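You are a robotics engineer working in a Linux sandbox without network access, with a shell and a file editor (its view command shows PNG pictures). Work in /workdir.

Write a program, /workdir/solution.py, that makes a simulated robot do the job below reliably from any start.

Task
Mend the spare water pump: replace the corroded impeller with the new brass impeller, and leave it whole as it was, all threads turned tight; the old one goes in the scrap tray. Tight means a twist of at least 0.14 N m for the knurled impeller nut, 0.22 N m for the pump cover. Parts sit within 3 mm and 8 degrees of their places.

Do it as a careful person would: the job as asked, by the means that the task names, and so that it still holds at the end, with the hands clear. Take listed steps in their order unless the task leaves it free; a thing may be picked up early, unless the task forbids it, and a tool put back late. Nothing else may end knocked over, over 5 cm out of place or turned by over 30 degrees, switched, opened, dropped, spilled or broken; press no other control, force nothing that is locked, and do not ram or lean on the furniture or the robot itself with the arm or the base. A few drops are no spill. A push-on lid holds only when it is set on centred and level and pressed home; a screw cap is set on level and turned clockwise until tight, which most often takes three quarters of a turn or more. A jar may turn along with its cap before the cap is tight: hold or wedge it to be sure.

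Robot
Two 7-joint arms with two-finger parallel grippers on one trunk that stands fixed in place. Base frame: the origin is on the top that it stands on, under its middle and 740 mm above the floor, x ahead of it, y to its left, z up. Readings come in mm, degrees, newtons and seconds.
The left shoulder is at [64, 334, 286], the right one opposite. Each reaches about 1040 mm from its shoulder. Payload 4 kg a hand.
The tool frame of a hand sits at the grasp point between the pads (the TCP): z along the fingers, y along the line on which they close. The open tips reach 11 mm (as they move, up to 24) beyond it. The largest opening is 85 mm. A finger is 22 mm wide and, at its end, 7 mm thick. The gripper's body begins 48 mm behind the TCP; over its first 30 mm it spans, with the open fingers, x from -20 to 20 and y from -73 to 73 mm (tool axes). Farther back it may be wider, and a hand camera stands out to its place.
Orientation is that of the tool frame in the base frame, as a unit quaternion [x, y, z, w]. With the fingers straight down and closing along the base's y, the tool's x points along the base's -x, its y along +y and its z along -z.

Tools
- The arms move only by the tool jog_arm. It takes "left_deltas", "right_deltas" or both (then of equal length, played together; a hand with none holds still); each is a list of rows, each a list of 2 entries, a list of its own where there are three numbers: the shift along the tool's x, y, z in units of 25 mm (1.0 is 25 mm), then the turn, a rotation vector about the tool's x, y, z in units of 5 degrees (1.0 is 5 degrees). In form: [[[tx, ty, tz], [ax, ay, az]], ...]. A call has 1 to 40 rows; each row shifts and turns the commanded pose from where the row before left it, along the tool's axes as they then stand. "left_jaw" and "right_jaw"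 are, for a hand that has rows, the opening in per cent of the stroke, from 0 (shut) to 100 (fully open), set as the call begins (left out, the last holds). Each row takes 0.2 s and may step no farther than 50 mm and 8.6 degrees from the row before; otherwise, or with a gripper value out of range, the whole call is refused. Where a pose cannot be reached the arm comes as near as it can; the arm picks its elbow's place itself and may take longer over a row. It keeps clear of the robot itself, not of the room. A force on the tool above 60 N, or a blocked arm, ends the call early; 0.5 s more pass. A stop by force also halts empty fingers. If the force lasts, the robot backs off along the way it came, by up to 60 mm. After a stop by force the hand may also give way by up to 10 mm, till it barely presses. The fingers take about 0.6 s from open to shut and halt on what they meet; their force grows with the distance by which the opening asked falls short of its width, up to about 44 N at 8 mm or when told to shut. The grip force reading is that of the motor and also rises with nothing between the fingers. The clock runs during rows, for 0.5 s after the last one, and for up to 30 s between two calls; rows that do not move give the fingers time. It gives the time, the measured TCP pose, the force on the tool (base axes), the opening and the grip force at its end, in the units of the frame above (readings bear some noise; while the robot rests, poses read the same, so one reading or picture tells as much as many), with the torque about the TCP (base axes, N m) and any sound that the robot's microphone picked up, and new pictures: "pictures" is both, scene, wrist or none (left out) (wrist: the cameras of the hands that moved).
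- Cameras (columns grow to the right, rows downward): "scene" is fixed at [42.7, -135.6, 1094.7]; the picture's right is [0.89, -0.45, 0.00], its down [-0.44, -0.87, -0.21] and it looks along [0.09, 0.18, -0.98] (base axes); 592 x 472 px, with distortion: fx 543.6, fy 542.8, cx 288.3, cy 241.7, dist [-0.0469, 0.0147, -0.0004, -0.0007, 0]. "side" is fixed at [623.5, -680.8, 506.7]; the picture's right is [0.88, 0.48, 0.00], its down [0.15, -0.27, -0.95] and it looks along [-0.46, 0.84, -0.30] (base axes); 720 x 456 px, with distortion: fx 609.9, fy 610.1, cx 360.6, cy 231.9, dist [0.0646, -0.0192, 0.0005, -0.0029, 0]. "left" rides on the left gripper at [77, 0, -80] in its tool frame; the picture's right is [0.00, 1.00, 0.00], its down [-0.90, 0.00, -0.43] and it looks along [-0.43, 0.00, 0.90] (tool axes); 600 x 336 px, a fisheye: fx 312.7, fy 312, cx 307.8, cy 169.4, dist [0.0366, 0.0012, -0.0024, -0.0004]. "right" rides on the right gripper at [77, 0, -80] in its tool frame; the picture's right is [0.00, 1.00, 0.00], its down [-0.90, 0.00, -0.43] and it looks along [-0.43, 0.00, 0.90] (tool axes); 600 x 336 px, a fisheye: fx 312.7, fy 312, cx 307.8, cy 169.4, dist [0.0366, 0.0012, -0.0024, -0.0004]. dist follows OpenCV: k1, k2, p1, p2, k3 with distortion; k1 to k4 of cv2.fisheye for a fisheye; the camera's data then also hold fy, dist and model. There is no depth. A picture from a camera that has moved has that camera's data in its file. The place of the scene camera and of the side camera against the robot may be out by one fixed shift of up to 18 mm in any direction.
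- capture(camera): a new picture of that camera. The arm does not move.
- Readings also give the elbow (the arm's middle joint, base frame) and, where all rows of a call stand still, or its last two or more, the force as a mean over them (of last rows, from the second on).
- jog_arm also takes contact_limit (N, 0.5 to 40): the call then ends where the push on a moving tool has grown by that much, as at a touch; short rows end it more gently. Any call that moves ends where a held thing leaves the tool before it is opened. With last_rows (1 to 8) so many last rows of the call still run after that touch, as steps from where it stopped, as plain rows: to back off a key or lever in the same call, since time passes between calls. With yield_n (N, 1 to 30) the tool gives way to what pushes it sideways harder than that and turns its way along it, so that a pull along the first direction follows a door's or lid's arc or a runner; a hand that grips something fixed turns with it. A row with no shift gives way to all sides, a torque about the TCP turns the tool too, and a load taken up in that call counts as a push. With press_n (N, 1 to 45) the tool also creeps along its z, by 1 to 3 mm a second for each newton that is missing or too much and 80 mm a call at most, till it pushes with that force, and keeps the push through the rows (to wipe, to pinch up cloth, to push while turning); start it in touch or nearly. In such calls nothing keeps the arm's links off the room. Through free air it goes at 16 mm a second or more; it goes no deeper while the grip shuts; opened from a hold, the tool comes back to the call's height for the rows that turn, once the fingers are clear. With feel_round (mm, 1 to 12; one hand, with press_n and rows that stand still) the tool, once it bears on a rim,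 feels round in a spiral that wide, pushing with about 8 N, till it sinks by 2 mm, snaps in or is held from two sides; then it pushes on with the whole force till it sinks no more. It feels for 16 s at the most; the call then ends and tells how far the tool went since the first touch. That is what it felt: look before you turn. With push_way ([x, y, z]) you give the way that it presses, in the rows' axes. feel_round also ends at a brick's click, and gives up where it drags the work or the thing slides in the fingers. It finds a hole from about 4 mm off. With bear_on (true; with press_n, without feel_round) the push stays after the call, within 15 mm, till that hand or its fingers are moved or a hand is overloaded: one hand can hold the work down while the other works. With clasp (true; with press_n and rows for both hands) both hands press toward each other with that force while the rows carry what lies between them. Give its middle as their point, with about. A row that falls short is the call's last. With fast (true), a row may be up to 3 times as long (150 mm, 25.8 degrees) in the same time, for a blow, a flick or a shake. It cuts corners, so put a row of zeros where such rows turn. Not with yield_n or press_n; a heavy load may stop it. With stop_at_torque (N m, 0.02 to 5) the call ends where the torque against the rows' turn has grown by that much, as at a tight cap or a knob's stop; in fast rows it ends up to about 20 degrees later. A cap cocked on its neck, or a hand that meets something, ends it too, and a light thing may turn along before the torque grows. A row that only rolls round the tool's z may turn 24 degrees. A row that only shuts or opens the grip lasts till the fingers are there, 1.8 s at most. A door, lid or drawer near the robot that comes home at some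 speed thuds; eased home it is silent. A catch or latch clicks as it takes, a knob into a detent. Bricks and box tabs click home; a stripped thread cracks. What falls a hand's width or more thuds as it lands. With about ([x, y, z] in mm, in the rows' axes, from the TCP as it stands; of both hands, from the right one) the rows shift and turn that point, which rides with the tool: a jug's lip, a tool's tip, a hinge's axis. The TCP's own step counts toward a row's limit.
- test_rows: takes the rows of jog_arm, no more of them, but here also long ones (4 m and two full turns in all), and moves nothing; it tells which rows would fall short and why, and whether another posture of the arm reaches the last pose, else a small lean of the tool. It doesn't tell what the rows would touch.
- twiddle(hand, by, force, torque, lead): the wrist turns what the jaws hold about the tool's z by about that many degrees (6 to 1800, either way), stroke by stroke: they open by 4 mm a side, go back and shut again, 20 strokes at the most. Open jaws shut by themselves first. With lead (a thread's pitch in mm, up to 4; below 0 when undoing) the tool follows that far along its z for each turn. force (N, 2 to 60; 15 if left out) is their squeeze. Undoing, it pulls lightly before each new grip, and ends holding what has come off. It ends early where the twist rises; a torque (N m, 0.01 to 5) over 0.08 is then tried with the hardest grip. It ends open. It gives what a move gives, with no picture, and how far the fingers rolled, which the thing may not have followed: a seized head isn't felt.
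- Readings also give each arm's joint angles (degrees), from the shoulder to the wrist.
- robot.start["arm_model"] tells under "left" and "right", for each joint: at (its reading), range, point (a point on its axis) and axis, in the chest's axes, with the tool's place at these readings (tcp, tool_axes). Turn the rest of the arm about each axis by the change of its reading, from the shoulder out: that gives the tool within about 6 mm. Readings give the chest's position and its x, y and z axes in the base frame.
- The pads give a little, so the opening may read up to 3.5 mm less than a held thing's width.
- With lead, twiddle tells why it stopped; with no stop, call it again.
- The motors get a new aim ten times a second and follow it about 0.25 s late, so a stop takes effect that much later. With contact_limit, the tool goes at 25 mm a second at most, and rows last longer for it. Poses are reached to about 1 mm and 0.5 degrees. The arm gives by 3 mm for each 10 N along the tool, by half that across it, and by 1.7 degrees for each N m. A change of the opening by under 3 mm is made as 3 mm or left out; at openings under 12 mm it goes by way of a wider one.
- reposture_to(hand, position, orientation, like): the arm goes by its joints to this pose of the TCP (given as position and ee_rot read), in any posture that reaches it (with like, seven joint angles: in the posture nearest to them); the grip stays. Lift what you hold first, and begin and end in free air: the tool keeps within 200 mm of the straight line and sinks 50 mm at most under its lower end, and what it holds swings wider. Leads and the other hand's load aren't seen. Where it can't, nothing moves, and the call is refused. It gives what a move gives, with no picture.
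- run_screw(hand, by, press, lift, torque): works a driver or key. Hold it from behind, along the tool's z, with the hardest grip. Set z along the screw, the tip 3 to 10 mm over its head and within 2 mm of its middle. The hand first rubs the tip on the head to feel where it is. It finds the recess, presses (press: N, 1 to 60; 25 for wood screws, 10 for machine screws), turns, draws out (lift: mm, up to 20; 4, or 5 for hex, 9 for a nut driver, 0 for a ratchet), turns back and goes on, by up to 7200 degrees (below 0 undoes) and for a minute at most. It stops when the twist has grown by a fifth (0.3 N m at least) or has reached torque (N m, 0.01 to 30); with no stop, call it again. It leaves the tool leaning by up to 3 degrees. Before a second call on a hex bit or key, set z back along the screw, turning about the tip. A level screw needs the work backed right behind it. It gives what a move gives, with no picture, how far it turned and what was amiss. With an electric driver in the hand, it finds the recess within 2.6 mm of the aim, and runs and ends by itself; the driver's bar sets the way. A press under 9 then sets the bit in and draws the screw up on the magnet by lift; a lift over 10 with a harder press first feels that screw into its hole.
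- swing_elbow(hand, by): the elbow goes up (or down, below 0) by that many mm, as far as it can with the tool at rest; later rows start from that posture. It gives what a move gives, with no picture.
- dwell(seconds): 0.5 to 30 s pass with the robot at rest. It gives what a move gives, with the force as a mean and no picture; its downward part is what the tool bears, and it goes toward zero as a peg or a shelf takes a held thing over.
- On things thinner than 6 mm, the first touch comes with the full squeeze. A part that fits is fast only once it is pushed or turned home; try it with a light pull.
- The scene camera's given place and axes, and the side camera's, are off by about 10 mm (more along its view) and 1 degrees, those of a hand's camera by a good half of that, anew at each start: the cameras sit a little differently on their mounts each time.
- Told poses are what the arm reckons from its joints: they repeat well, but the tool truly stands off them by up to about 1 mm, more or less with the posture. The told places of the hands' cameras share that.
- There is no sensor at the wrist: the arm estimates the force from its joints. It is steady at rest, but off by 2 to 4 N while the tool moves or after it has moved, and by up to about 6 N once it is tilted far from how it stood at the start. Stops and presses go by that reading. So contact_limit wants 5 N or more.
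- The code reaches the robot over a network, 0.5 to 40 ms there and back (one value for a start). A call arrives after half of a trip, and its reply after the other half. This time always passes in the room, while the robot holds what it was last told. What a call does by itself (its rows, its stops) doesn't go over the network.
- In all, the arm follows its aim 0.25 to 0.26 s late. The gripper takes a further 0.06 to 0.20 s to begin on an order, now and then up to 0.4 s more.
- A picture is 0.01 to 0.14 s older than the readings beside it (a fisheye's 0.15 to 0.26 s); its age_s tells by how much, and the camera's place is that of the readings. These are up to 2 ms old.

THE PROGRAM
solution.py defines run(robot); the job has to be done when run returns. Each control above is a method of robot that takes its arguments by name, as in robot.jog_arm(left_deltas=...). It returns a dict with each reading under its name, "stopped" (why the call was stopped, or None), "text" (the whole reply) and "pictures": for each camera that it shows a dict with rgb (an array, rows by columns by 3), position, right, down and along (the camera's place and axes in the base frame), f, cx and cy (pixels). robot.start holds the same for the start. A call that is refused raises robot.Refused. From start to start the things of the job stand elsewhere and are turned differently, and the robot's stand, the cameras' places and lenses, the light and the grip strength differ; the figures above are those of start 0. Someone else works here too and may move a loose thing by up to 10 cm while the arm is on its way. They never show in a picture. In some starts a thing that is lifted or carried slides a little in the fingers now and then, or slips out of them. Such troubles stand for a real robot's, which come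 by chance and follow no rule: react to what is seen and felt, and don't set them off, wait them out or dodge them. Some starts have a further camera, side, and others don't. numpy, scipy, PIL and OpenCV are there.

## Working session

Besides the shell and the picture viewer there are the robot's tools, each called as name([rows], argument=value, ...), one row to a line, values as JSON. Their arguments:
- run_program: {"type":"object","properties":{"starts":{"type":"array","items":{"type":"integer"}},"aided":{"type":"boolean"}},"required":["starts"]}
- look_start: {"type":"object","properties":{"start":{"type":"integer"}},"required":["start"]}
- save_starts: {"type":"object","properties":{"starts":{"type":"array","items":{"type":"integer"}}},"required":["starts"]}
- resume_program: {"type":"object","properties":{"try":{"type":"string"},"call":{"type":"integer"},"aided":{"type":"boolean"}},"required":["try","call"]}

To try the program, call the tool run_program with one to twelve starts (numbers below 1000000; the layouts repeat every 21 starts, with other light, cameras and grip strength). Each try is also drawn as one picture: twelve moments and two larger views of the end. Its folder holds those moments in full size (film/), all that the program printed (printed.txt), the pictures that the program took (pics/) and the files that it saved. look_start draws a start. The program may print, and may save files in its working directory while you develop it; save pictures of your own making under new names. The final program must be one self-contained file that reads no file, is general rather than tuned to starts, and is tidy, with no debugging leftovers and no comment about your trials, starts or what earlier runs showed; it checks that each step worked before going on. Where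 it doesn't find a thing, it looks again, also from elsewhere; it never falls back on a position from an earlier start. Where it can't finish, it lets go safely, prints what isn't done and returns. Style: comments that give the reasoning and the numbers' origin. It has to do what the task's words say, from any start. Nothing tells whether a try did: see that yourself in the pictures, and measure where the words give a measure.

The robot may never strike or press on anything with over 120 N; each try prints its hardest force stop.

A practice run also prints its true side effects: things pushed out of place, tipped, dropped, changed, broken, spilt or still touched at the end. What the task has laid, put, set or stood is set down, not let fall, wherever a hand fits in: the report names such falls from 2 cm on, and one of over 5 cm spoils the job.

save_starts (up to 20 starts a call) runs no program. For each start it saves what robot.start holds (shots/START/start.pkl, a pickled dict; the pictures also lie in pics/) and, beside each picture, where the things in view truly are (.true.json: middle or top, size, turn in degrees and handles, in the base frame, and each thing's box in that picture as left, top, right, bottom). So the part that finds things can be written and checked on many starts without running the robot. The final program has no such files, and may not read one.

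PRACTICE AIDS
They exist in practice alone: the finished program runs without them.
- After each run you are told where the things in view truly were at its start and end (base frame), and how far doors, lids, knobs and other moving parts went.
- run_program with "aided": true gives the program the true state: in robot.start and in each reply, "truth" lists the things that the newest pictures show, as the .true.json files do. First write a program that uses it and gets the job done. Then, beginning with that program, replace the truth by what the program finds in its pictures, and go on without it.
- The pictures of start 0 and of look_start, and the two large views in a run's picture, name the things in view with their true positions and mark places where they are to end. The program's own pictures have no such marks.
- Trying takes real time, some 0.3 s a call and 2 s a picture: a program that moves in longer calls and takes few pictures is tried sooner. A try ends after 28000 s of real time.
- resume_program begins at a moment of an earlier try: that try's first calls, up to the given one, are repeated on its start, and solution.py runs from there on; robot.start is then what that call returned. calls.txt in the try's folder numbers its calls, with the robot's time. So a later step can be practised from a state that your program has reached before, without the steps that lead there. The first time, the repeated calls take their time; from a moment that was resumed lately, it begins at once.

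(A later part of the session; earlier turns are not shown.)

```bash
cd /workdir && sed -n 1,360p src/job.py
```

```text
class Job:
    """Every trip starts and ends with the hand upright over the pump."""

    def __init__(self, robot):
        self.robot, self.arm = robot, Arm(robot)
        self.parts = self.cover, self.diffuser, self.nut, self.old, self.new = pump_parts()
        self.scene = View(robot.start["pictures"]["scene"])
        self.mount, self.shift = np.zeros(6), np.zeros(2)
        self.axis = self.tray = self.table = None
        self.yaws = None        # the ends of the hand's stroke over the pump
        self.home = None        # readings from high over the pump, in the middle of that stroke
        self.before = []        # views from all round the pump, before anything was moved
        self.grips = []         # (closing direction, TCP) while the fingers were on the pump
        self.way = []           # the poses that led away from the pump
        self.twist = 0          # by how much the hand's yaw is past that of the part it holds
        self.misses = []        # poses at which the part of this step was looked for or gripped in vain
        self.shut = []          # poses that the arm set out for and did not get to

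    # ----- getting about

    def fold_right_arm(self):
        """Shoulder to wrist joint angles that stand the right arm over its own base, inside the table's
        outline and clear of the left arm's reach. The upper arm is stood up first, so that the swing
        stays over the base; the left hand moves in before the right forearm takes its place."""
        swing, *_, roll = self.arm.read["right_joint angles"]
        self.arm.reposture("right", [swing, 0, swing - 8, 88, 0, 92, roll])
        self.arm.reposture("right", [-20, 0, -20, 88, 0, 92, roll])
        self.arm.move([250, -50, 400], -90)
        self.arm.reposture("right", [-73, 20, -108, 80, 0, 45, roll])

    def straighten(self):
        """The arm picks its own posture, and may come back to the pump with its elbow sunk or its wrist
        flipped, so that it cannot turn a full stroke. Flipping it back swings the hand wide, so that is done high up."""
        arm, pose = self.arm, self.arm.pose
        if arm.read["left_joint angles"][5] * self.home["left_joint angles"][5] < 0:
            self.over_pump(SURVEY)
            arm.reposture("left", self.home["left_joint angles"])
            arm.take_measured()
            arm.move(*pose)
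        elif arm.read["left_elbow"][2] < self.home["left_elbow"][2] - 40:
            arm.read = self.robot.swing_elbow(hand="left", by=200)

    def follow(self, way):
        self.way = (self.way or [self.arm.pose]) + way
        self.arm.travel(way)

    def set_out(self, route):
        """Changes over to a route, where the two part. The turn over the pump that a route begins with
        is not undone on the way back."""
        shared = sum(one is other for one, other in zip(self.way, route))
        self.leave(max(shared - 1, 0))
        self.way = route
        wary = dict(contact_limit=12) if self.misses and not self.arm.load else {}  # see `margin` in `route`
        self.arm.travel(route[shared:] if shared else [(route[0][0], self.arm.yaw, 0), *route], **wary)

    def leave(self, until=0):
        """Goes back the way it came, from the leg of it that the hand is on."""
        if self.way:
            places = np.array([place for place, _, _ in self.way])
            off = np.linalg.norm(places - self.arm.place, axis=1)
            detours = off[:-1] + off[1:] - np.linalg.norm(np.diff(places, axis=0), axis=1)
            leg = max(np.argmax(detours < detours.min() + 1), until)
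            self.arm.travel(self.way[until:leg + 1][::-1])
            self.way = []
            if self.home and not until:
                self.straighten()

    def get_back(self):
        """Returns to the pump after the arm was blocked. It picks its own posture, and may have come by
        one in which the way back is shut; then the hand steps aside and goes up from there."""
        arm = self.arm
        try:
            return self.leave()
        except Blocked:
            if not self.way:
                raise
            hub, (x, y, z) = self.way[0], arm.aim
        things, hold = self.things(), arm.load or Hold.on(self.diffuser)
        for turn, step, angle in product((0, 45, -45, 90, -90), (0, 50, 100), range(0, 360, 45)):
            aside = np.r_[[x, y] + step * bearing(angle), max(z, LOW)], arm.yaw + turn, 0
            way = [(np.r_[x, y, max(z, LOW)], arm.yaw, 0), aside, (np.r_[aside[0][:2], max(hub[0][2], HIGH)], *aside[1:]), hub]
            if clearance(hold.balls(aside), things) > 0 and arm.reaches(*way):
                arm.travel(way)
                self.way = []
                return
        raise Trouble("the arm finds no way back to the pump")

    def things(self, but=None):
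        """What stands on the table, as upright cylinders: the pump's body, the ring that its terminal
        box and outlet stand in, its head, the tray, and the parts."""
        things = [(self.axis, 53, 0, 150), (self.axis, 76, 58, 150), (self.axis, 48, 150, 198), (self.tray, 60, 0, 22)]
        things += [(part.place, part.radius, 0, part.ground + (2 * part.radius if part.tilted else part.top))
                   for part in self.parts if not part.in_pump and part is not but]
        return [thing for thing in things if thing[0] is not None]

    def missed(self, xy, reach=30):
        return sum(apart(place, xy) < reach for place, _, _ in self.misses)

    def route(self, choices, xy, ground, chosen=False):
        """A way from over the pump to the standoff from a part that rests at xy, for the best of these
        (hold, yaw, lean), and that hold. None if there is none. Where the place was `chosen`, not given,
        the camera too has to be over known ground, and the hand has to get at the part again."""
        arm, part = self.arm, choices[0][0].part
        known = self.table.known(self.things())
        things = [thing for thing in self.things(but=part)  # all but what it lies in or on
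                  if not (thing[0] is self.tray and apart(xy, self.tray) < 55 or thing[0] is self.axis and apart(xy, self.axis) < 50)]
        # The balls and cylinders are drawn wide. After a miss they may overlap, and the hand feels its way.
        margin = -10 if self.missed(xy) and not arm.load else 2

        def balls(hold, way):
            poses = [tuple(a + (b - a) * share for a, b in zip(*leg)) for leg in zip(way, way[1:]) for share in np.linspace(0, 1, 7)]
            return np.concatenate([hold.balls(pose)[:None if arm.load else -1] for pose in poses])

        ends = []
        for hold, yaw, lean in choices:
            rest = hold.pose(xy + hold.tipping(yaw, lean) * (hold is arm.load), ground, yaw, lean)
            low = backed(rest, np.clip((LOW - rest[0][2]) / np.cos(np.radians(lean)), part.standoff + 10, 140))
            # A part that is still tipped after this is next taken with the opposite lean.
            again = hold.pose(xy, ground, yaw, -lean * (abs(hold.slant + lean) > 65) if chosen else lean)
            gap = clearance(balls(hold, [low, rest, again]), things)
            wrists, cameras = np.stack([hold.balls(rest), hold.balls(again)], axis=1)[-3:-1]
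            # A part that slips from a height fares badly, so the crossing is kept short: as much of
            # the turn as can be is made over the pump's middle, where it would only drop back.
            start = np.clip(yaw, *self.yaws)
            cost = abs(yaw - start) / 3 + abs(start - arm.yaw) / 15 - min(gap, 20) - 15 * (known(wrists) + known(cameras))
            cost += 40 * sum(apart(place, rest[0]) < 30 and abs(wrap(yaw - tried, 180)) < 20 for place, tried, _ in self.misses)
            near = backed(rest, part.standoff)
            shut = any(apart(place, near[0]) < 50 and abs(yaw - tried) < 30 for place, tried, _ in self.shut)
            if gap > margin and not shut and (known(cameras) or not chosen):
                ends.append((cost, hold, start, low, near, [backed(rest, -5), again]))
        ends.sort(key=FIT)

        for _, hold, _, low, near, tests in ends if self.way else []:  # on the table already: stay low
            way = [self.way[-2], low]
            if (clearance(balls(hold, way), things) > margin and known(np.linspace(way[0][0], low[0], 7)[1:])
                    and arm.reaches(*way, *tests, *way[::-1])):
                return self.way[:-1] + [low, near], hold
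        # The right forearm overhangs a part of the table. The hand gets under it from a place beside it.
        sides = [xy + radius * bearing(angle) for radius in (120, 180) for angle in range(0, 360, 30) if not chosen]
        for side in [None, *sorted(filter(known, sides), key=lambda side: apart(side, self.axis) + apart(side, xy))]:
            for _, hold, start, low, near, tests in ends:
                hub, top = np.r_[self.axis, hold.carry], max(hold.carry, low[0][2])
                places = [np.r_[low[0][:2], top]] if side is None else [np.r_[side, top], np.r_[side, low[0][2]]]
                way = [(hub, start, 0), *[(place, *low[1:]) for place in places], low]
                back = self.way[::-1] or [(hub, arm.yaw, 0)]
                if clearance(balls(hold, way[1:]), things) > margin and arm.reaches(*back, *way, *tests, *way[::-1]):
                    return way + [near], hold
        return None

    def yaws_at(self, xy, yaw):
        """The yaws within the wrist's range over xy that are some multiple of 45 from this one."""
        return yaw + 45 * (round((self.arm.straight_yaw(xy) - yaw) / 45) + np.arange(-4, 5))

    def pump_yaw(self, yaw, period):
        """Of the yaws that repeat this one, that nearest to the middle of the hand's range over the pump."""
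        middle = np.mean(self.yaws)
        return middle + wrap(yaw - middle, period)

    def over_pump(self, z, yaw=None):
        self.arm.move([*self.axis, z], yaw, 0)

    # ----- finding things

    def look(self):
        self.arm.settle()  # a picture is up to 0.26 s old, and the arm settles 0.25 s late
        view = View(self.robot.capture(camera="left")["pictures"]["left"], self.mount, self.shift)
        if self.table:
            self.table.add(view)
        return view

    def survey(self, stops, z):
        """Views from over these (place, yaw). The hand keeps within 300 of the trunk, where the room is
        free at this height, and turns so that it gets there."""
        for xy, yaw in stops:
            for turn in (0, 45, -45, 90, -90):
                way = [(np.r_[self.arm.aim[:2], z], self.arm.yaw, 0), (np.r_[xy * min(1, 300 / apart(xy, (0, 0))), z], yaw + turn, 0)]
                if self.arm.reaches(*way):
                    with suppress(Blocked):
                        self.follow(way)
                        yield self.look()
                    self.get_back()
                    break

    def tour(self, guesses):
        """Views from over these places, and then from all round the pump."""
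        ring = [(self.axis + 150 * bearing(60 * count), self.yaws[count % 2]) for count in range(6)]
        ring.sort(key=lambda stop: apart(stop[0], guesses[0]) if guesses else 0)
        stops = [(xy + share * (self.axis - xy), np.mean(self.yaws) + turn) for xy in guesses for share, turn in ((0, 30), (0.5, -30))]
        return self.survey(stops + ring, SURVEY)

    def search(self, name, find, guesses):
        """Looks from one place after another until `find` sees the thing clearly, or takes the best of
        all. Gives its place and the view of it."""
        best = (0.5, None, None)
        for view in self.tour(guesses):
            best = max([best] + [(fit, xy, view) for fit, xy in find(view)], key=FIT)
            if best[0] > 0.68:  # other things on the table fit by up to 0.64
                break
        self.leave()
        if best[1] is None:
            raise Trouble(f"the {name} is nowhere to be seen")
        return best[1:]

    def note(self, part, view, xy, axis, ground):
        """Takes down how a part lies. If it lies flat on its ground, one view tells its place and turn more finely."""
        if part is self.nut and axis @ part.axis < 0:  # it looks the same from both ends
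            axis = -axis
        part.place, part.axis, part.ground = xy, axis, ground
        if part.tilted:
            if not part.propped:
                axes = [Rotation.from_rotvec(np.radians(turn) * UP).apply(axis) for turn in range(-9, 10, 3)]
                _, part.place, part.axis, _ = posture([view], part, xy, 5, ground, axes)
            part.yaw = heading(part.axis)
        elif not part.propped and (axis[2] > 0 or part is self.nut):
            part.place = next((place for _, place in match(view, part.edges, xy, ground, 5)), xy)
            if part.square:  # the hub is an octagon with its corners on the square's axes
                part.yaw = square_yaw(view, part.place, ground + part.top, part.square)[0] + 22.5

    def spot(self, part):
        """Looks at a part from its standoff. False if it is not there."""
        view = self.look()
        fit, *lie = posture([view], part, part.place, 35, part.ground, part.postures(), trust=0.06)
        if fit > 0.4:
            self.note(part, view, *lie)
        return fit > 0.4

    def find_part(self, part, *given):
        """Finds a part on the table, however it lies, unless a given lead is better. A lead is (fit, place, axis, ground)."""
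        taken = self.table.under([(other.place, other.radius) for other in self.parts
                                  if not other.in_pump and other is not part] + [(self.axis, 53)], 0)

        def grounds(xy):  # the tray's floor is 4 high; the pump's board is 14 high, and its corners reach out to 102
            return [4] if apart(xy, self.tray) < 55 else [7, 0, 14] if apart(xy, self.axis) < 102 else [0]

        def beside(xy):  # the tray, whose corners reach out to 77, or the board
            return min(apart(xy, self.tray) - 77, apart(xy, self.axis) - 102) < part.radius

        def lead(views, xy, reach, ground, propped=False):
            fit, xy, axis, _ = posture(views, part, xy, reach, ground, part.postures(propped))
            if fit > 0.3 and not self.table.bare[self.table.cell(xy)]:  # what fitted as well before is something else
                fit -= (0.05 if beside(xy) else 0.15) + max(posture(self.before, part, xy, 3, ground, [axis])[0] - 0.2, 0)
            return fit - 0.05 * propped - taken[self.table.cell(xy)], xy, axis, ground

        def merit(lead):
            return lead[0] - 0.1 * self.missed(lead[1]) - 0.0002 * apart(lead[1], part.place)

        views, leads, found = [], [], []
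        for view in self.tour([part.place]):
            views.append(view)
            leads += [lead([view], xy, 20, grounds(xy)[0]) for xy in self.table.suspects(view, part) if apart(xy, self.axis) < 380]
            leads = sorted(leads, key=merit)[-8:]
            found = sorted((lead(views, xy, 10, ground) for _, xy, _, _ in leads for ground in grounds(xy)), key=merit)
            found += [lead(views, xy, 10, ground, propped=True)
                      for _, xy, _, ground in found[-3:] if beside(xy) and part is not self.nut]
            found += given
            if len(views) > 1 and any(merit(one) > 0.65 for one in found):
                self.leave()
                break
        best = max((one for one in found if one[0] > 0.3), key=merit, default=None)
        if not best or merit(best) < 0.2 or len(self.misses) > TRIES:
            raise Trouble(f"the {part.name} is nowhere to be seen")
        self.note(part, min(views, key=lambda view: apart(view.place, best[1])), *best[1:])

    def find_impeller(self):
        def find(view):
            return [(fit, xy) for fit, xy in sightings(view, self.new, self.axis, 0, 400) if apart(xy, self.axis) > 70]
        xy, view = self.search(self.new.name, find, [xy for _, xy in find(self.scene)[:1]])
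        self.note(self.new, view, xy, UP, 0)
        self.table.bare |= self.table.under([(xy, self.new.radius)], 10)

    def map_table(self):
        self.before = list(self.tour([]))

    def find_tray(self):
        def find(view):
            return [(fit, xy) for fit, xy in match_tray(view, self.axis, 350) if apart(xy, self.axis) > 110]
        guesses = [xy for _, xy in find(self.scene)[:1]] if self.tray is None else [self.tray]
        self.tray, _ = self.search("scrap tray", find, guesses)

    def find_pump(self):
        """Looks where the scene camera has the cover, and then from a ring round the trunk."""
        cover = self.cover
        places = [xy for _, xy in sightings(self.scene, cover, (0, 0), cover.seat, 330)[:2]]
        places += [220 * bearing(angle) for angle in (-20, -60, 20, -100, -140)]
        for view in self.survey([(xy, self.arm.yaw) for xy in places], 400):
            for _, xy in sightings(view, cover, self.arm.aim[:2], cover.seat, 200)[:2]:
                if self.sight_pump(xy):
                    return
        raise Trouble("the pump is nowhere to be seen")

    def yaw_range(self, xy):
        """The yaws at which the hand can work on a pump at xy: of the stretches that allow a quarter
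        turn with some to spare, that which has the camera facing most nearly ahead."""
        def works(yaw):
            return self.arm.reaches(*[(np.r_[xy, z], yaw, 0) for z in (self.arm.aim[2], 155)])
        straight = 15 * round(self.arm.straight_yaw(xy) / 15)
        stretches = [list(stretch) for good, stretch in groupby(range(straight - 195, straight + 196, 15), works) if good]
        # Farther round than 120 from straight, the elbow has to swing out to help the wrist.
        stretches = [sorted(one, key=lambda yaw: abs(yaw - straight))[:17] for one in stretches if np.ptp(one) > 100]
        return min(((min(one), max(one)) for one in stretches), key=lambda ends: abs(np.mean(ends)), default=None)

    def sight_pump(self, xy):
        """Calibrates on what looks like the cover. A picture of one, as on the leaflet, fails here,
        because it does not keep its place between the views."""
        yaws = self.yaw_range(xy) if apart(xy, (0, 0)) < 330 else None
        if yaws is None:
            return False
        start, pictures = self.arm.pose, []
        for z, share in ((400, 0.5), (SURVEY, 0), (250, 0), (250, 0.33), (250, 0.67), (250, 1), (SURVEY, 1), (SURVEY, 0.5)):
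            pose = (np.r_[xy, z], yaws[0] + share * np.ptp(yaws), 0)
            if self.arm.reaches(pose):
                self.arm.move(*pose)
                pictures.append(self.look().picture)
        axis, mount, agreeing = calibrate(pictures, self.cover, xy)
        if agreeing < 5:
            self.arm.move(*start)
            return False
        self.axis, self.mount = axis, mount
        yaws = self.yaw_range(axis) or yaws
        half = np.ptp(yaws) // 45 * 45 / 2  # a stroke is a multiple of 45 long, so that each new grip meets flats
        self.yaws = np.mean(yaws) - half, np.mean(yaws) + half
        self.table = Table(axis, [(0, 0), self.robot.start["arm_model"]["right"]["point"][0]])
        for picture in pictures:
            self.table.add(View(picture, mount))
        self.way = []
        self.over_pump(SURVEY, np.mean(self.yaws))
        self.home = self.arm.read
        self.over_pump(HIGH)
        return True

    def find_shaft(self):
        """Reads how the shaft's square is turned, where it shows bright in the old impeller's hub. The
        camera is brought nearly over it, so that the stud on it hides nothing."""
        readings = []
        for turn in (0, 30, -30, 45, -45):
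            yaw = np.mean(self.yaws) + turn
            pose = (np.r_[self.axis - 60 * bearing(yaw), 205], yaw, 0)
            if len(readings) < 3 and self.arm.reaches(pose):
                self.follow([pose])
                readings.append(square_yaw(self.look(), self.axis, self.old.seat + self.old.top, self.old.square))
                self.leave()
        total = sum(clarity * np.exp(4j * np.radians(yaw)) for yaw, clarity in readings)
        if abs(total) < 0.3:
            raise Trouble("the square of the shaft cannot be made out")
        self.old.yaw = self.new.seat_yaw = np.degrees(np.angle(total)) / 4 + 22.5

    def feel_axis(self):
        """Shut on a part of the pump, the hand is drawn onto its axis along the line of closing."""
        self.grips.append((self.arm.axes[:2, 1], self.arm.place[:2]))

    def refine_axis(self):
        """Grips at several yaws give the axis to a few tenths. The camera is out by as much elsewhere."""
        ways, places = np.array(self.grips).transpose(1, 0, 2)
        change = np.linalg.lstsq(ways, np.sum(ways * (places - self.axis), axis=1), rcond=0.2)[0]
        self.axis, self.shift = self.axis + change, self.shift + change

    # ----- taking and laying

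    def grasp(self, hold, depth):
        """Goes so far along the fingers, and shuts them. If their tips land, the part stands higher than thought."""
```

```bash
cd /workdir && sed -n 360,720p src/job.py
```

```text
        """Goes so far along the fingers, and shuts them. If their tips land, the part stands higher than thought."""
        arm, part = self.arm, hold.part
        if arm.slide(depth * arm.aim_axes[:, 2]):
            arm.travel([backed(arm.pose, 2 + tips(hold.width) - tips(hold.jaw))])
        arm.grip(hold)
        part.yaw += wrap(arm.yaw - part.yaw, 45)  # the pads turn it until they lie on its flats
        self.twist = arm.yaw - part.yaw

    def route_to(self, part):
        """A route for taking a part as it lies, from as nearly over its top as the hand gets. As a last
        resort the hand lies almost flat, camera up, to reach in between the pump and the robot."""
        def awkwardness(choice):
            hold, _, lean = choice
            return abs(lean) > LEAN, hold.askew, abs(lean if hold.askew else hold.slant)

        choices = [(Hold.on(part, part.axis, yaw, lean), yaw, lean)
                   for yaw in self.yaws_at(part.place, part.yaw) for lean in (0, 20, -20, LEAN, -LEAN, -62)]
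        choices = sorted((choice for choice in choices if choice[0]), key=awkwardness)
        routes = (self.route(list(alike), part.place, part.ground) for _, alike in groupby(choices, awkwardness))
        return next(filter(None, routes), None)

    def route_round(self, part):
        """A route for taking a part from straight above, by whatever of it the fingers get round. For the
        nut in the pump's head they close along the wall, and keep 4 nearer to the shaft so as to pass it."""
        outward, tight = heading(part.place - self.axis), part is self.nut and part.ground > HEAD
        width = min(2 * part.radius, 71)
        hold = Hold(part, np.array([0, 0, tips(width) - 7]), np.array([0, 1, 0]), width, room=2.5 if tight else 7)
        choices = [(hold, yaw, 0) for yaw in self.yaws_at(part.place, outward) if not tight or abs(wrap(yaw - outward, 180)) < 1]
        return self.route(choices, part.place - 4 * tight * bearing(outward), part.ground + part.height(part.axis) - part.radius)

    def route_to_disc(self, part):
        """A route for pinching the disc of a part that stands on edge in the pump's head, where the wall
        keeps the fingers from its hub. The tips go 12 down the disc, and stay just over hub and shaft."""
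        disc, rim, _, top = part.body
        level, upward = np.r_[bearing(heading(part.axis)), 0], UP - part.axis[2] * part.axis
        pinch = np.r_[part.place, part.ground + part.height(part.axis)] + (rim - top) / 2 * part.axis
        pinch += (disc - 5) * upward / np.linalg.norm(upward)
        offset = (top - rim) / 2 * level - (disc - 5) * UP  # from there to its middle, once the pads have stood it straight
        yaws = [yaw for yaw in self.yaws_at(part.place, heading(level)) if abs(wrap(yaw - heading(level), 180)) > 89]
        choices = [(Hold(part, [0, 0, tips(8) - 7] + offset @ tool_axes(yaw), level @ tool_axes(yaw), 8, room=6), yaw, 0)
                   for yaw in yaws]
        return self.route(choices, (pinch + offset)[:2], (pinch + offset)[2] - disc)

    def fish(self, part):
        """Takes a part that lies propped up. One more view would not tell its tilt, so a light pull is the check."""
        arm, routes = self.arm, [self.route_round]
        if part.propped and part is not self.nut and self.missed(part.place) < 3:
            on_edge = part.ground > HEAD and abs(part.axis[2]) < 0.4 and part is not self.cover
            routes.insert(0, self.route_to_disc if on_edge else self.route_to)
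        way, hold = next(filter(None, (route(part) for route in routes)), (None, None))
        if not way:
            raise Trouble(f"the hand cannot get at the {part.name}")
        arm.open(hold.jaw)
        self.set_out(way)
        arm.settle()
        arm.travel(way[-1:])
        self.grasp(hold, part.standoff)
        if arm.slide(20 * UP):
            arm.load = None
            raise Slip(f"the fingers caught something else than the {part.name}")

    def pick(self, part):
        """Takes a part from where it lies. It is looked at from close by first, since it may have been
        moved. If look after look shows it lying differently, it is in none of its usual postures."""
        arm, doubts = self.arm, 0
        while not part.propped and doubts + self.missed(part.place) < 4:
            way, hold = self.route_to(part) or (None, None)
            seen, place, axis = False, part.place, part.axis
            if way:
                arm.open(hold.jaw)
                self.set_out(way)
                seen = self.spot(part)
                turn = wrap(part.yaw - arm.yaw, 45)
                if seen and apart(part.place, place) < 8 and part.axis @ axis > 0.95 and abs(turn) < 8 + 12 * part.tilted:
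                    arm.travel([backed(hold.pose(part.place, part.ground, arm.yaw + turn, arm.lean), part.standoff)])
                    return self.grasp(hold, part.standoff)
                self.leave()
            doubts = doubts + 1 if seen else 0
            if not seen:
                self.misses.append((place, arm.yaw, 0))
                self.recover(part)
                if part.in_pump:
                    return self.take_out(part)
        return self.fish(part)

    def lay(self, xy, ground, lean, chosen=False):
        """Sets the held part down there. False, and the part kept, if there is no way or something is under it."""
        arm, hold, part = self.arm, self.arm.load, self.arm.load.part
        way, _ = self.route([(hold, yaw, lean) for yaw in self.yaws_at(xy, arm.yaw)], xy, ground, chosen) or (None, None)
        if not way:
            return False
        self.set_out(way)
        # It may have slid in the fingers by up to 12. From there on it goes straight down, so as not to skid.
        # A part that was not taken by its hub may hang lower yet.
        landed = not arm.slide(backed(way[-1], -part.standoff)[0] + 18 * UP - arm.aim) or hold.askew
        if landed:
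            arm.slide(-38 * UP)
            arm.open(hold.jaw)
            part.place, part.ground, part.yaw, part.fell = xy, ground, arm.yaw - self.twist, False
            part.axis = max(part.postures(), key=lambda axis: axis @ arm.axes @ hold.axis)
        arm.travel(way[-1:])
        if landed:
            seen = self.spot(part)
            self.leave()
            if not seen:
                self.find_part(part)
        return landed

    def best_leans(self):
        """The lean that brings the held part nearest to upright; else none."""
        hold = self.arm.load
        return [0] if hold.straight or hold.askew else [int(np.clip(-hold.slant, -LEAN, LEAN)), 0]

    def lay_aside(self):
        """Lays the held part on bare table. Taken with a lean to one side and laid with a lean to the
        other, it is turned by 76: from its head onto its side, or from there so far that it falls upright."""
        part = self.arm.load.part
        for lean in self.best_leans():
            for xy in islice(self.table.spots(self.things(but=part), part.radius, self.arm.place), 25):
                if self.lay(xy, 0, lean, chosen=True):
                    return
        raise Trouble(f"there is no room to lay the {part.name}")

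    def take_out(self, part):
        """Takes a part off the pump, unscrewing it if need be."""
        arm, hold = self.arm, Hold.on(part)
        arm.open(hold.jaw)
        self.over_pump(HIGH, self.yaws[0] if part.turns else self.pump_yaw(part.yaw, 45))
        arm.settle()
        foot = part.seat + part.loose * part.turns * part.pitch
        self.over_pump(foot + part.top + tips(0) + 12)
        self.grasp(hold, arm.aim[2] - foot - part.grip)
        if part.turns:
            self.unscrew(part)
        elif part is self.diffuser:
            part.seat_yaw = part.yaw
        if arm.slide_to(hold.carry - 12, step=5):
            arm.load = None
            raise Slip("what the fingers hold is stuck on the pump")
        part.in_pump, part.place, part.axis, part.ground = False, self.axis, UP, 0

    def take(self, part):
        if part.in_pump:
            self.take_out(part)
        elif not self.arm.load:
            self.pick(part)

    def recover(self, part):
        """Finds a part that has slipped, been missed or been moved. It may have dropped back into the pump."""
        self.over_pump(HIGH)
        self.arm.open(85)
        views = []
        for yaw in np.linspace(*self.yaws, 3):
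            self.over_pump(HIGH + 15, yaw)
            views.append(self.look())
        # A part on its seat fits by 0.7 or more, the head without it by 0.5 at most.
        part.in_pump = fit_on_seat(views, part, self.axis) > 0.58 and self.missed(self.axis, 8) < 2
        if not part.in_pump:
            fit, *lie = posture_in_head(views, part, self.axis)
            self.find_part(part, (fit + 0.2 * bool(part.square), *lie))  # an impeller's vanes blur its outline

    def persist(self, part, attempt):
        arm, lost, self.misses = self.arm, False, []
        for _ in range(TRIES):
            try:
                self.get_back()
                if lost:
                    self.recover(part)
                    lost = False
                if attempt(part):
                    return
            except Slip as slip:
                print(f"{slip}: looking for it")
                arm.take_measured()
                if arm.load:
                    part.fell = True
                else:
                    self.misses.append(arm.pose)
                arm.open(arm.read["left_width"] + 14)
                part.place, part.in_pump, lost = arm.place[:2], False, True
            except Blocked as block:
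                print(f"{block}: trying another way")
                self.shut += self.way[-1:]
        raise Trouble(f"{TRIES} tries with the {part.name} have failed")

    # ----- threads

    def regrip(self, part, yaw, turns_off):
        """Takes a new hold on a threaded part that is so many turns from tight."""
        hold = Hold.on(part)
        self.arm.open(hold.jaw)
        self.arm.roll(yaw)
        self.over_pump(part.seat + part.grip + part.pitch * np.clip(turns_off, 0, part.turns))
        self.arm.grip(hold)

    def unscrew(self, part):
        """Strokes anticlockwise, from a grip at the stroke's start, until a light pull lifts the part.
        The arm's give takes up the rise within a stroke."""
        arm, (low, high) = self.arm, self.yaws
        turned = part.loose * part.turns
        while turned < part.turns + 3:
            self.feel_axis()
            arm.roll(high)
            self.feel_axis()
            self.refine_axis()
            turned += (high - low) / 360
            if turned > part.turns - 0.3:
                part.loose = True
                if not arm.slide(8 * UP, step=2):
                    self.twist = arm.yaw - part.yaw
                    return
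            self.regrip(part, low, turned)
        raise Trouble(f"the {part.name} does not come off")

    def screw_on(self, part):
        """Strokes clockwise until the part is tight. False if it never is.

        The full grip is the torque limiter: at 0.5 N m on the nut and 1 N m on the cover, well over what
        is asked, the flats begin to prise the fingers apart. The opening shows that far more surely than
        the noisy torque reading does, so both are asked for, in short steps near the thread's end."""
        arm, (low, high) = self.arm, self.yaws
        turned, start = 0, arm.yaw  # the first grip is on the flats that it was brought by
        while turned < part.turns + 2:
            self.regrip(part, start, part.turns - turned)
            arm.move(arm.aim - (0.5 + part.pitch * (start - low) / 360) * UP)  # a light push all through the stroke
            arm.roll(max(start - 360 * max(part.turns - 0.2 - turned, 0), low))
            narrowest, twist = arm.read["left_width"], 0
            while arm.yaw > low + 1:
                arm.roll(max(arm.yaw - 6, low))
                narrowest, twist = min(narrowest, arm.read["left_width"]), max(twist, arm.read["left_ft_torque"][2])
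                if arm.read["left_width"] > narrowest + 0.5 and twist > 2 * part.tight:
                    print(f"The {part.name} is tight: {twist:.2f} N m.")
                    return True
            turned, start = turned + (start - low) / 360, high
        return False

    def stands_home(self, part):
        """Feels the height of a part's top with the shut fingertips: a cocked one jams tight too high."""
        arm, top = self.arm, part.seat + part.top + tips(0)
        arm.open(arm.load.jaw)
        self.over_pump(top + 10)
        arm.open(0)
        home = arm.slide_to(top - 6, step=2) and arm.place[2] < top + 2
        self.over_pump(top + 10)
        return home

    def seat(self, part):
        """Lowers the held part into the pump and lets go. False, and the part kept, if it does not go in."""
        arm, hold = self.arm, self.arm.load
        rest = part.seat + part.turns * part.pitch + part.grip

        def is_in():  # a part that misses stops at least 4 too high
            return arm.place[2] < rest + 2

        self.leave()
        arm.settle()
        self.over_pump(hold.carry - 10, arm.yaw if part.turns else self.pump_yaw(part.seat_yaw + self.twist, 90))
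        arm.slide_to(rest - 7, force=10)
        felt = not is_in()
        if felt:
            arm.press([STILL] * 2, press_n=8, feel_round=4)
        if not is_in() and part.square:  # on the shaft but turned a little: rock it by 10 degrees each way
            arm.press([[[0, 0, 0], [0, 0, 0.4 * way]] for way in [1] * 5 + [-1] * 10 + [1] * 5], press_n=6)
        if part is self.nut and arm.place[2] < rest - 4:  # upside down, it passes over the thread without catching
            hold.axis = -hold.axis
        part.in_pump = is_in() and hold.straight
        if part.in_pump:
            arm.open(hold.jaw)
        if felt:
            arm.come_free(hold.carry)
        if felt or not part.in_pump:
            self.over_pump(hold.carry)
        return part.in_pump

    # ----- the steps

    def put_aside(self, part):
        """Done once the part lies anywhere on the table but in the tray."""
        if part.in_pump or part.ground or part.propped or self.arm.load:
            self.take(part)
            self.lay_aside()
        return not (part.ground or part.propped)

    def scrap(self, part):
        """Done once the part is seen within the tray, whose sides are at least 47 from its middle."""
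        self.find_tray()
        if not (part.in_pump or part.fell or self.arm.load) and apart(part.place, self.tray) < 35:
            return True
        self.take(part)
        if not any(self.lay(self.tray, 4, lean) for lean in self.best_leans()):  # the tray's floor is 4 high
            self.lay_aside()
        return False

    def check_scrap(self):
        self.misses = []
        self.find_part(self.old)
        self.persist(self.old, self.scrap)

    def refit(self, part):
        self.take(part)
        if part.propped or not self.arm.load.straight or not self.seat(part):  # a new, straight grip is needed
            self.lay_aside()
            return False
        home = not part.turns or (self.screw_on(part) and self.stands_home(part))
        self.arm.open(Hold.on(part).jaw)
        self.over_pump(HIGH)
        return home

    def steps(self):
        def step(attempt, part):
            return lambda: self.persist(part, attempt)
        return [
            ("fold the right arm away", self.fold_right_arm),
            ("find the pump", self.find_pump),
            ("look round the table", self.map_table),
            ("find the scrap tray", self.find_tray),
            ("find the brass impeller", self.find_impeller),
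            ("unscrew the cover", step(self.put_aside, self.cover)),
            ("lift out the diffuser ring", step(self.put_aside, self.diffuser)),
            ("unscrew the nut", step(self.put_aside, self.nut)),
            ("find the shaft", self.find_shaft),
            ("put the corroded impeller in the scrap tray", step(self.scrap, self.old)),
            ("fit the brass impeller", step(self.refit, self.new)),
            ("screw the nut tight", step(self.refit, self.nut)),
            ("put the diffuser ring back", step(self.refit, self.diffuser)),
            ("screw the cover tight", step(self.refit, self.cover)),
            ("see that the corroded impeller is still in the tray", self.check_scrap),
            ("lift the hand clear", lambda: self.over_pump(SURVEY))]

    def let_go(self):
        """Sets down what is held on whatever is before the fingers, and goes up."""
        arm = self.arm
        arm.take_measured()
        if arm.load:
            arm.slide_to(0)
            arm.open(arm.load.jaw)
        self.get_back()
        arm.slide_to(max(arm.aim[2], SURVEY))


def run(robot):
    job = Job(robot)
    steps = job.steps()
    for done, (_, step) in enumerate(steps):
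        try:
            step()
        except (Trouble, robot.Refused) as trouble:
            print(f"Stopped: {trouble}. Not done: {'; '.join(name for name, _ in steps[done:])}.")
            try:
                job.let_go()
            except (Trouble, robot.Refused) as further:
                print(f"The hand could not be cleared: {further}.")
            return
    print("The pump is mended.")
```

```bash
cd /workdir && cat src/hook.py && cat x_042.py && cat x_fault.py && cat ed.py ev.py lg.py && ls runs | tail
```

```text
# ======================= DEV HOOK (not in the final program) =======================
import functools, pickle, time, traceback
_L = open('log.txt', 'w'); _T = {}; _N = {'reach': 0, 'look': 0}; _J = []; _NOTE = []; _CHEAT = False
np.set_printoptions(precision=1, suppress=True, linewidth=200)
_NAMES = {'pump cover': 'pump cover', 'diffuser ring': 'diffuser ring', 'impeller nut': 'knurled impeller nut', 'corroded impeller': 'corroded impeller', 'brass impeller': 'new brass impeller'}
def _log(*a): print(*a, file=_L, flush=True)
def _truth(r):
    for t in r.get('truth') or []: _T[t['name']] = t
def _true(part):
    t = _T.get(_NAMES[part.name]); return t and (np.array(t['centre']), t.get('yaw'), t.get('tilt'))
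def _belief(p): return f"{p.place} g{p.ground} tilt {np.degrees(np.arccos(p.axis[2])):.0f} yaw {p.yaw:.0f}"
_send = Arm.send
def _send2(self, rows, **o):
    try: return _send(self, rows, **o)
    finally:
        r = self.read; _truth(r); heard = [l for l in r['text'].split('\n') if 'heard' in l]
        _log(f"    t={r['time_s']:.1f} n={len(rows)} {o} p={self.place} d={self.place - self.aim} yaw={self.yaw:.0f} lean={self.lean} F={r['left_ft_force']} Tz={r['left_ft_torque'][2]} w={r['left_width']} g={r['left_finger_force']}", 'J=%s E=%s' % (np.round(r['left_joint angles']).astype(int).tolist(), r['left_elbow'][2]) if len(rows) > 6 else '', (r['stopped'] or '')[:150], *heard)
        for l in r['text'].split('\n'):
            if 'out of reach' in l: _log('    REACH', l[:300])
        if heard: _NOTE.append(f"t={r['time_s']:.0f} {heard[0][7:30]}")
        if 'feel_round' in o or 'press_n' in o: _NOTE.append(f"t={r['time_s']:.0f} {'feel' if 'feel_round' in o else 'rock'} {self.load and self.load.part.name[:8]} z={self.place[2]}")
Arm.send = _send2
class _Rec:
    def __init__(s, r): s._r = r; s._f = open('calls.pkl', 'wb'); pickle.dump(dict(r.start), s._f)
    def __getattr__(s, n):
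        f = getattr(s._r, n)
        if n in ('start', 'Refused'): return f
        def g(**k):
            try: r = f(**k)
            except s._r.Refused as e: pickle.dump((n, k, str(e)), s._f); s._f.flush(); raise
            pickle.dump((n, k, {a: b for a, b in r.items() if a != 'truth'}), s._f); s._f.flush(); return r
        return g
class _Proxy:
    def __init__(s, r): s._r = _Rec(r)
    def __getattr__(s, n): return getattr(s._r, n)
    def test_rows(s, **k):
        _N['reach'] += 1; r = s._r.test_rows(**k); t = r['text']
        _WHY.append('ok' if 'every row is in reach' in t else 'arm' if 'other arm' in t else 'body' if "robot's body" in t else 'joint' if 'at its end' in t else 'other'); _TXT[:] = [t]
        return r
_WHY = []; _TXT = []
def _look(self):
    self.arm.settle()
    r = self.robot.capture(camera='left'); _truth(r); _N['look'] += 1
    view = View(r['pictures']['left'], self.mount, self.shift)
    state = dict(shift=self.shift, axis=self.axis, tray=self.tray, yaws=self.yaws, t=self.arm.read['time_s'], misses=list(self.misses), truth=dict(_T),
                 parts={p.name: {k: v for k, v in vars(p).items() if k in ('place', 'axis', 'ground', 'yaw', 'in_pump', 'loose', 'seat_yaw')} for p in self.parts})
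    pickle.dump((view.picture, self.mount, self.arm.pose, r.get('truth'), list(_J), state), open(f"look{_N['look']:03d}.pkl", 'wb'))
    _log('    LOOK', _N['look'])
    if self.table: self.table.add(view)
    return view
Job.look = _look
_posture = posture
def posture(views, part, xy, reach, *a, **k):
    out = _posture(views, part, xy, reach, *a, **k)
    if _J and _J[-1].startswith('spot'): _log('    FIT %.2f' % out[0], out[1:])
    return out
def _wrong(part):
    t = _true(part)
    if not t or part.in_pump: return False
    cls = lambda tilt: 0 if tilt < 40 else 1 if tilt < 150 else 0 if part.name == 'impeller nut' else 2
    return apart(part.place, t[0]) > 8 or cls(t[2]) != cls(np.degrees(np.arccos(part.axis[2])))
def _wrap(name):
    f = getattr(Job, name)
    @functools.wraps(f)
    def g(self, *a, **k):
        part = next((x for x in a if isinstance(x, Part)), self.arm.load and self.arm.load.part); n = _N['reach']; t0 = time.process_time()
        _J.append(name + (':' + part.name if part else ''))
        if name not in ('route', 'straighten'): _log('>' * len(_J), _J[-1], f"t={self.arm.read['time_s']:.0f}")
        try:
            out = f(self, *a, **k)
            if name == 'route': _log('    ROUTE', a[1], 'slant', a[0][0][0].slant, out and (out[1].slant, out[1].width, len(out[0]), out[0][-1]), 'tests', {w: _WHY[n:].count(w) for w in set(_WHY[n:])})
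            elif name in ('sight_pump', 'unscrew'): _log('    AXIS', out, self.axis, np.round(self.mount, 2).tolist(), self.yaws, _true(self.cover))
            elif name == 'find_shaft': _log('    SHAFT', self.old.yaw - 22.5, _true(self.old))
            elif name == 'find_tray': _log('    TRAY', self.tray, _T.get('scrap tray', {}).get('centre'))
            elif name in ('find_part', 'spot', 'recover'):
                bad = out is not False and _wrong(part)
                _log('    PART', out, _belief(part), part.in_pump, 'true', _true(part), 'WRONG' * int(bad), f'cpu {time.process_time() - t0:.1f}')
                if bad and name != 'recover': _NOTE.append(f"t={self.arm.read['time_s']:.0f} WRONG {_J[-1][:14]}")
                if bad and _CHEAT and name == 'find_part':
                    t = _true(part); part.place = t[0][:2]; part.ground = 0
            elif out is not None: _log('    =', name, out)
            if out is False and name in ('seat', 'spot', 'screw_on', 'stands_home', 'sight_pump'): _NOTE.append(f"t={self.arm.read['time_s']:.0f} FALSE {_J[-1][:16]}")
            return out
        except Exception as e:
            _log('    !!', name, repr(e)); raise
        finally: _J.pop()
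    setattr(Job, name, g)
for _n in 'find_pump sight_pump find_tray find_impeller find_part spot find_shaft route straighten pick fish lay_aside take_out recover unscrew screw_on stands_home seat put_aside scrap refit let_go'.split(): _wrap(_n)
_run = run
def run(robot):
    _truth(robot.start); box = []; init = Job.__init__
    def init2(self, r): init(self, r); box.append(self)
    Job.__init__ = init2
    try: _run(_Proxy(robot))
    except Exception: print(traceback.format_exc()[-600:]); _log(traceback.format_exc())
    print(f"t={box[0].arm.read['time_s']:.0f}", _N, *_NOTE[:14], sep=' | ')

# ---- experiment: let parts go off-centre over the pump's head (dev only)
_DONE = set(); _R = []
def _maybe_drop(self):
    arm = self.arm; part = arm.load.part
    if not _R:
        _R.append(np.random.default_rng(int(abs(sum(self.robot.start['left_joint angles'])) * 10) + 3))
        _R.append([('imp','bra'), ('dif','bra')][int(_R[0].integers(2))])
    if part.name[:3] in _R[1] and part.name not in _DONE and arm.load.straight:
        _DONE.add(part.name); self.leave()
        r = _R[0].uniform(4, 9 if part.radius > 30 else 15 if part.radius > 20 else 25); a = _R[0].uniform(0, 360); hold = arm.load
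        arm.move(np.r_[self.axis + r * bearing(a), hold.carry])
        arm.open(hold.width + 4); arm.send([STILL] * 4); arm.load = hold
        _NOTE.append(f"t={arm.read['time_s']:.0f} DROP {part.name[:8]} r{r:.0f}")
        raise Slip(f'(dropped {part.name})')
for _n in ('lay', 'seat'):
    def _mk(f):
        def g(self, *a, **k):
            _maybe_drop(self); return f(self, *a, **k)
        return g
    setattr(Job, _n, _mk(getattr(Job, _n)))
_steps = Job.steps
Job.steps = lambda self: _steps(self)
_reaches = Arm.reaches
def _reaches2(self, *way):
    if _N['reach'] > 800 or self.read['time_s'] > 1900: raise Trouble('gym cap')
    return _reaches(self, *way)
Arm.reaches = _reaches2

# ---- experiment: drops at random places of the carries (dev only)
_R = []; _DROPS = []
_travel = Arm.travel
def _travel2(self, way, **o):
    if not _R: _R.append(np.random.default_rng(int(abs(sum(self.robot.start['left_joint angles'])) * 10) + __SEED__))
    rng = _R[0]
    if self.load and not self.load.part.in_pump and len(_DROPS) < __MOST__:
        rows = self.rows(way, 24); job = _BOX[0]; place = self.aim.copy(); axes = self.aim_axes; rate = []
        for r in rows:
            step = axes @ np.array(r[0]) * 25; place = place + step; axes = axes @ Rotation.from_rotvec(np.radians(np.array(r[1]) * 5)).as_matrix()
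            rate.append(np.linalg.norm(step) / __EVERY__ * (__HEAD__ if 4 < apart(place - step, job.axis) < 30 or 4 < apart(place, job.axis) < 40 and apart(step, (0, 0)) > 3 else 1))
        hits = np.flatnonzero(rng.random(len(rows)) < rate)
        if hits.size:
            k = max(hits[0] - 1, 0); hold = self.load
            if k: self.send(rows[:k])
            self.load = None; _DROPS.append(hold.part.name)
            self.send(rows[k:k + 3] + [STILL] * 3, left_jaw=(self.read['left_width'] + 4) / 0.85); self.load = hold
            self.take_measured()
            _NOTE.append(f"t={self.read['time_s']:.0f} DROP {hold.part.name[:8]} r{apart(self.place, job.axis):.0f} z{self.place[2]:.0f}")
            raise Slip(f'(dropped {hold.part.name})')
    return _travel(self, way, **o)
Arm.travel = _travel2
_BOX = []; _init = Job.__init__
def _init2(self, r): _init(self, r); _BOX.append(self)
Job.__init__ = _init2
class Ed:
    def __init__(s,f): s.f='/workdir/src/'+f+'.py'; s.t=open(s.f).read()
    def rep(s,a,b):
        assert s.t.count(a)==1,(s.t.count(a),a); s.t=s.t.replace(a,b); open(s.f,'w').write(s.t); return s
    def between(s,a,b,new):
        i=s.t.index(a); j=s.t.index(b,i); s.t=s.t[:i]+new+s.t[j:]; open(s.f,'w').write(s.t); return s
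# ev.py RUN t0 t1: events only
import sys,re
t=0
for l in open(f'/workdir/runs/{sys.argv[1]}/log.txt'):
    m=re.search(r't=([\d.]+)',l)
    if m: t=float(m.group(1))
    if not float(sys.argv[2])<=t<=float(sys.argv[3]): continue
    if l.startswith('    t=') and "'left_jaw': 0}" not in l or 'FIT' in l or 'LOOK' in l or 'REACH' in l or ('ROUTE' in l and ' None ' in l) or 'find_tray' in l or 'TRAY' in l or '= put' in l: continue
    if l.startswith('>') and ('spot' in l or 'find_part' in l): continue
    l=re.sub(r"array|np\.\w+|cpu.*|tests.*|F=\[.*?\]|Tz=\S+|d=\[.*?\]|n=1 \{'left_jaw': 0\}",'',l); l=re.sub(r'[ ()\[\],]+',' ',l)
    print(l.strip()[:150])
import sys,re
# lg.py RUNDIR t0 t1 [nomoves]  -> compact log excerpt
d,t0,t1=sys.argv[1],float(sys.argv[2]),float(sys.argv[3]); t=0
for l in open(f'/workdir/runs/{d}/log.txt'):
    m=re.search(r't=([0-9.]+)',l)
    if m: t=float(m.group(1))
    if t0<=t<=t1 and not (len(sys.argv)>4 and l.startswith('    t=')):
        l=re.sub(r'np\.(float|int)\d+|array','',l); l=re.sub(r'(\d\.\d\d)\d+',r'\1',l); l=re.sub(r' +',' ',l)
        l=l.replace("stopped in row","STOP").replace("(left hand): the force on the tool changed by as much as was asked; the commanded pose now lies on the row's line, as far along as t","contact").replace("'contact_limit'","cl").replace("'left_jaw'","jaw").replace(' lean=0','').replace(' {}','')
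        print(l.rstrip()[:230])
041_start242
041_start243
042_start244
042_start245
042_start246
042_start247
042_start248
042_start249
042_start250
042_start251
```

```bash
cd /workdir && python3 ev.py 042_start248 1000 2000 | head -120
```

```text
PART None -80.3 -39.3 g0 tilt 128 yaw -161 False true 289. -88. 24. 90.0 90 WRONG
PART None -80.3 -39.3 g0 tilt 128 yaw -161 False true 289. -88. 24. 90.0 90 WRONG
ROUTE -80.3 -39.3 slant 108 108 52 5 -94.6 -44.3 83.5 -160.5789473684211 20
PART False -80.3 -39.3 g0 tilt 128 yaw -161 False true 289. -88. 24. 90.0 90
>>> recover:brass impeller t=1044
PART None -83.3 -37.7 g0 tilt 128 yaw -180 False true 289. -88. 24. 90.0 90 WRONG
PART None -83.3 -37.7 g0 tilt 128 yaw -180 False true 289. -88. 24. 90.0 90 WRONG
ROUTE -83.3 -37.7 slant 160 118 52 4 -98.9 -53.6 77.9 -134.5263157894737 20
PART True -91.6 -38.9 g0 tilt 180 yaw -180 False true 289. -88. 24. 90.0 90 WRONG
ROUTE -91.6 -38.9 slant 142 142 52 4 -91.2 -78.9 72.2 -89.5263157894737 38
PART False -91.6 -38.9 g0 tilt 180 yaw -180 False true 289. -88. 24. 90.0 90
>>> recover:brass impeller t=1188
PART None 285.6 -91.4 g0 tilt 128 yaw -165 False true 289. -88. 24. 90.0 90
PART None 285.6 -91.4 g0 tilt 128 yaw -165 False true 289. -88. 24. 90.0 90
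ROUTE 285.6 -91.4 slant 128 -128 52 4 292.4 -89.5 87.4 15.4736842105263 0
PART True 279.7 -92.6 g0 tilt 128 yaw -168 False true 289. -88. 24. 90.0 90 WRONG
t=1300.9 p= 286.3 -90.8 36.9 yaw=12 lean=0 w=48.4 g=41.6
>> lay_aside:brass impeller t=1301
ROUTE 289.7 129.4 slant -128 -128 52 4 241.9 118.8 77.2 -167.5263157894737 38
PART True 275.5 129.4 g0 tilt 128 yaw -177 False true 279. 130. 16. -101.0 129
= refit False
> refit:brass impeller t=1327
>> pick:brass impeller t=1327
ROUTE 275.5 129.4 slant 108 108 52 4 260.4 128.5 83.5 -176.5263157894737 20
PART True 276.7 129.4 g0 tilt 128 yaw -177 False true 279. 130. 16. -101.0 129
t=1352.8 p= 279. 129.1 35.7 yaw=-177 lean=20 w=48.0 g=41.0
>> lay_aside:brass impeller t=1353
ROUTE 279.7 129.4 slant 108 108 52 4 311.9 165.7 76.7 -131.5263157894737 -38
PART True 296.7 148.4 g0 tilt 0 yaw 4 False true 298. 150. 12. -20.0 0
= refit False
> refit:brass impeller t=1376
>> pick:brass impeller t=1376
ROUTE 296.7 148.4 slant 0 0 22.3 4 296.7 148.4 86.5 -131.09387397766113 0
PART True 297.5 148.9 g0 tilt 0 yaw 2 False true 298. 150. 12. -20.0 0
t=1402.9 p= 296.1 148.5 35.4 yaw=-133 lean=0 w=22.0 g=42.0
>> seat:brass impeller t=1403
= seat True
= refit True
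> refit:impeller nut t=1417
>> pick:impeller nut t=1417
ROUTE 300.3 -156.8 slant 90 -90 20.5 4 300.3 -156.8 63.8 -30.0 0
PART True 299.7 -191.8 g0 tilt 90 yaw 138 False true 299. -192. 10. 136.0 90
ROUTE 299.7 -191.8 slant 90 -38 22 4 299.7 -191.8 63.8 -132.0 0
PART False 299.7 -191.8 g0 tilt 90 yaw 138 False true 299. -192. 10. 136.0 90
>>> recover:impeller nut t=1434
PART None 206.5 -97. g0 tilt 90 yaw 87 False true 299. -192. 10. 136.0 90 WRONG
PART None 206.5 -97. g0 tilt 90 yaw 87 False true 299. -192. 10. 136.0 90 WRONG
>>> recover:impeller nut t=1567
PART None 90.7 -192.3 g0 tilt 90 yaw 96 False true 299. -192. 10. 136.0 90 WRONG
PART None 90.7 -192.3 g0 tilt 90 yaw 96 False true 299. -192. 10. 136.0 90 WRONG
ROUTE 90.7 -192.3 slant 52 -136 22 4 58.4 -195.7 56.4 -174.0 38
PART False 90.7 -192.3 g0 tilt 90 yaw 96 False true 299. -192. 10. 136.0 90
>>> recover:impeller nut t=1730
PART None 296.1 -193. g0 tilt 180 yaw 96 False true 299. -192. 10. 136.0 90 WRONG
PART None 296.1 -193. g0 tilt 180 yaw 96 False true 299. -192. 10. 136.0 90 WRONG
ROUTE 296.1 -193. slant 142 -142 20.5 4 328.4 -189.6 56.4 -174.0 -38
PART True 298.2 -191.9 g0 tilt 90 yaw 48 False true 299. -192. 10. 136.0 90
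ROUTE 298.2 -191.9 slant -52 -52 20.5 4 320. -167.7 56.4 -132.0 -38
PART True 302.5 -196.2 g0 tilt 90 yaw 51 False true 299. -192. 10. 136.0 90
t=1911.2 p= 308.5 -188.9 27.9 yaw=-129 lean=-38 w=20.5 g=41.7
>> lay_aside:impeller nut t=1911
!! route Trouble 'gym cap'
!! lay_aside Trouble 'gym cap'
!! refit Trouble 'gym cap'
> let_go:impeller nut t=1911
```

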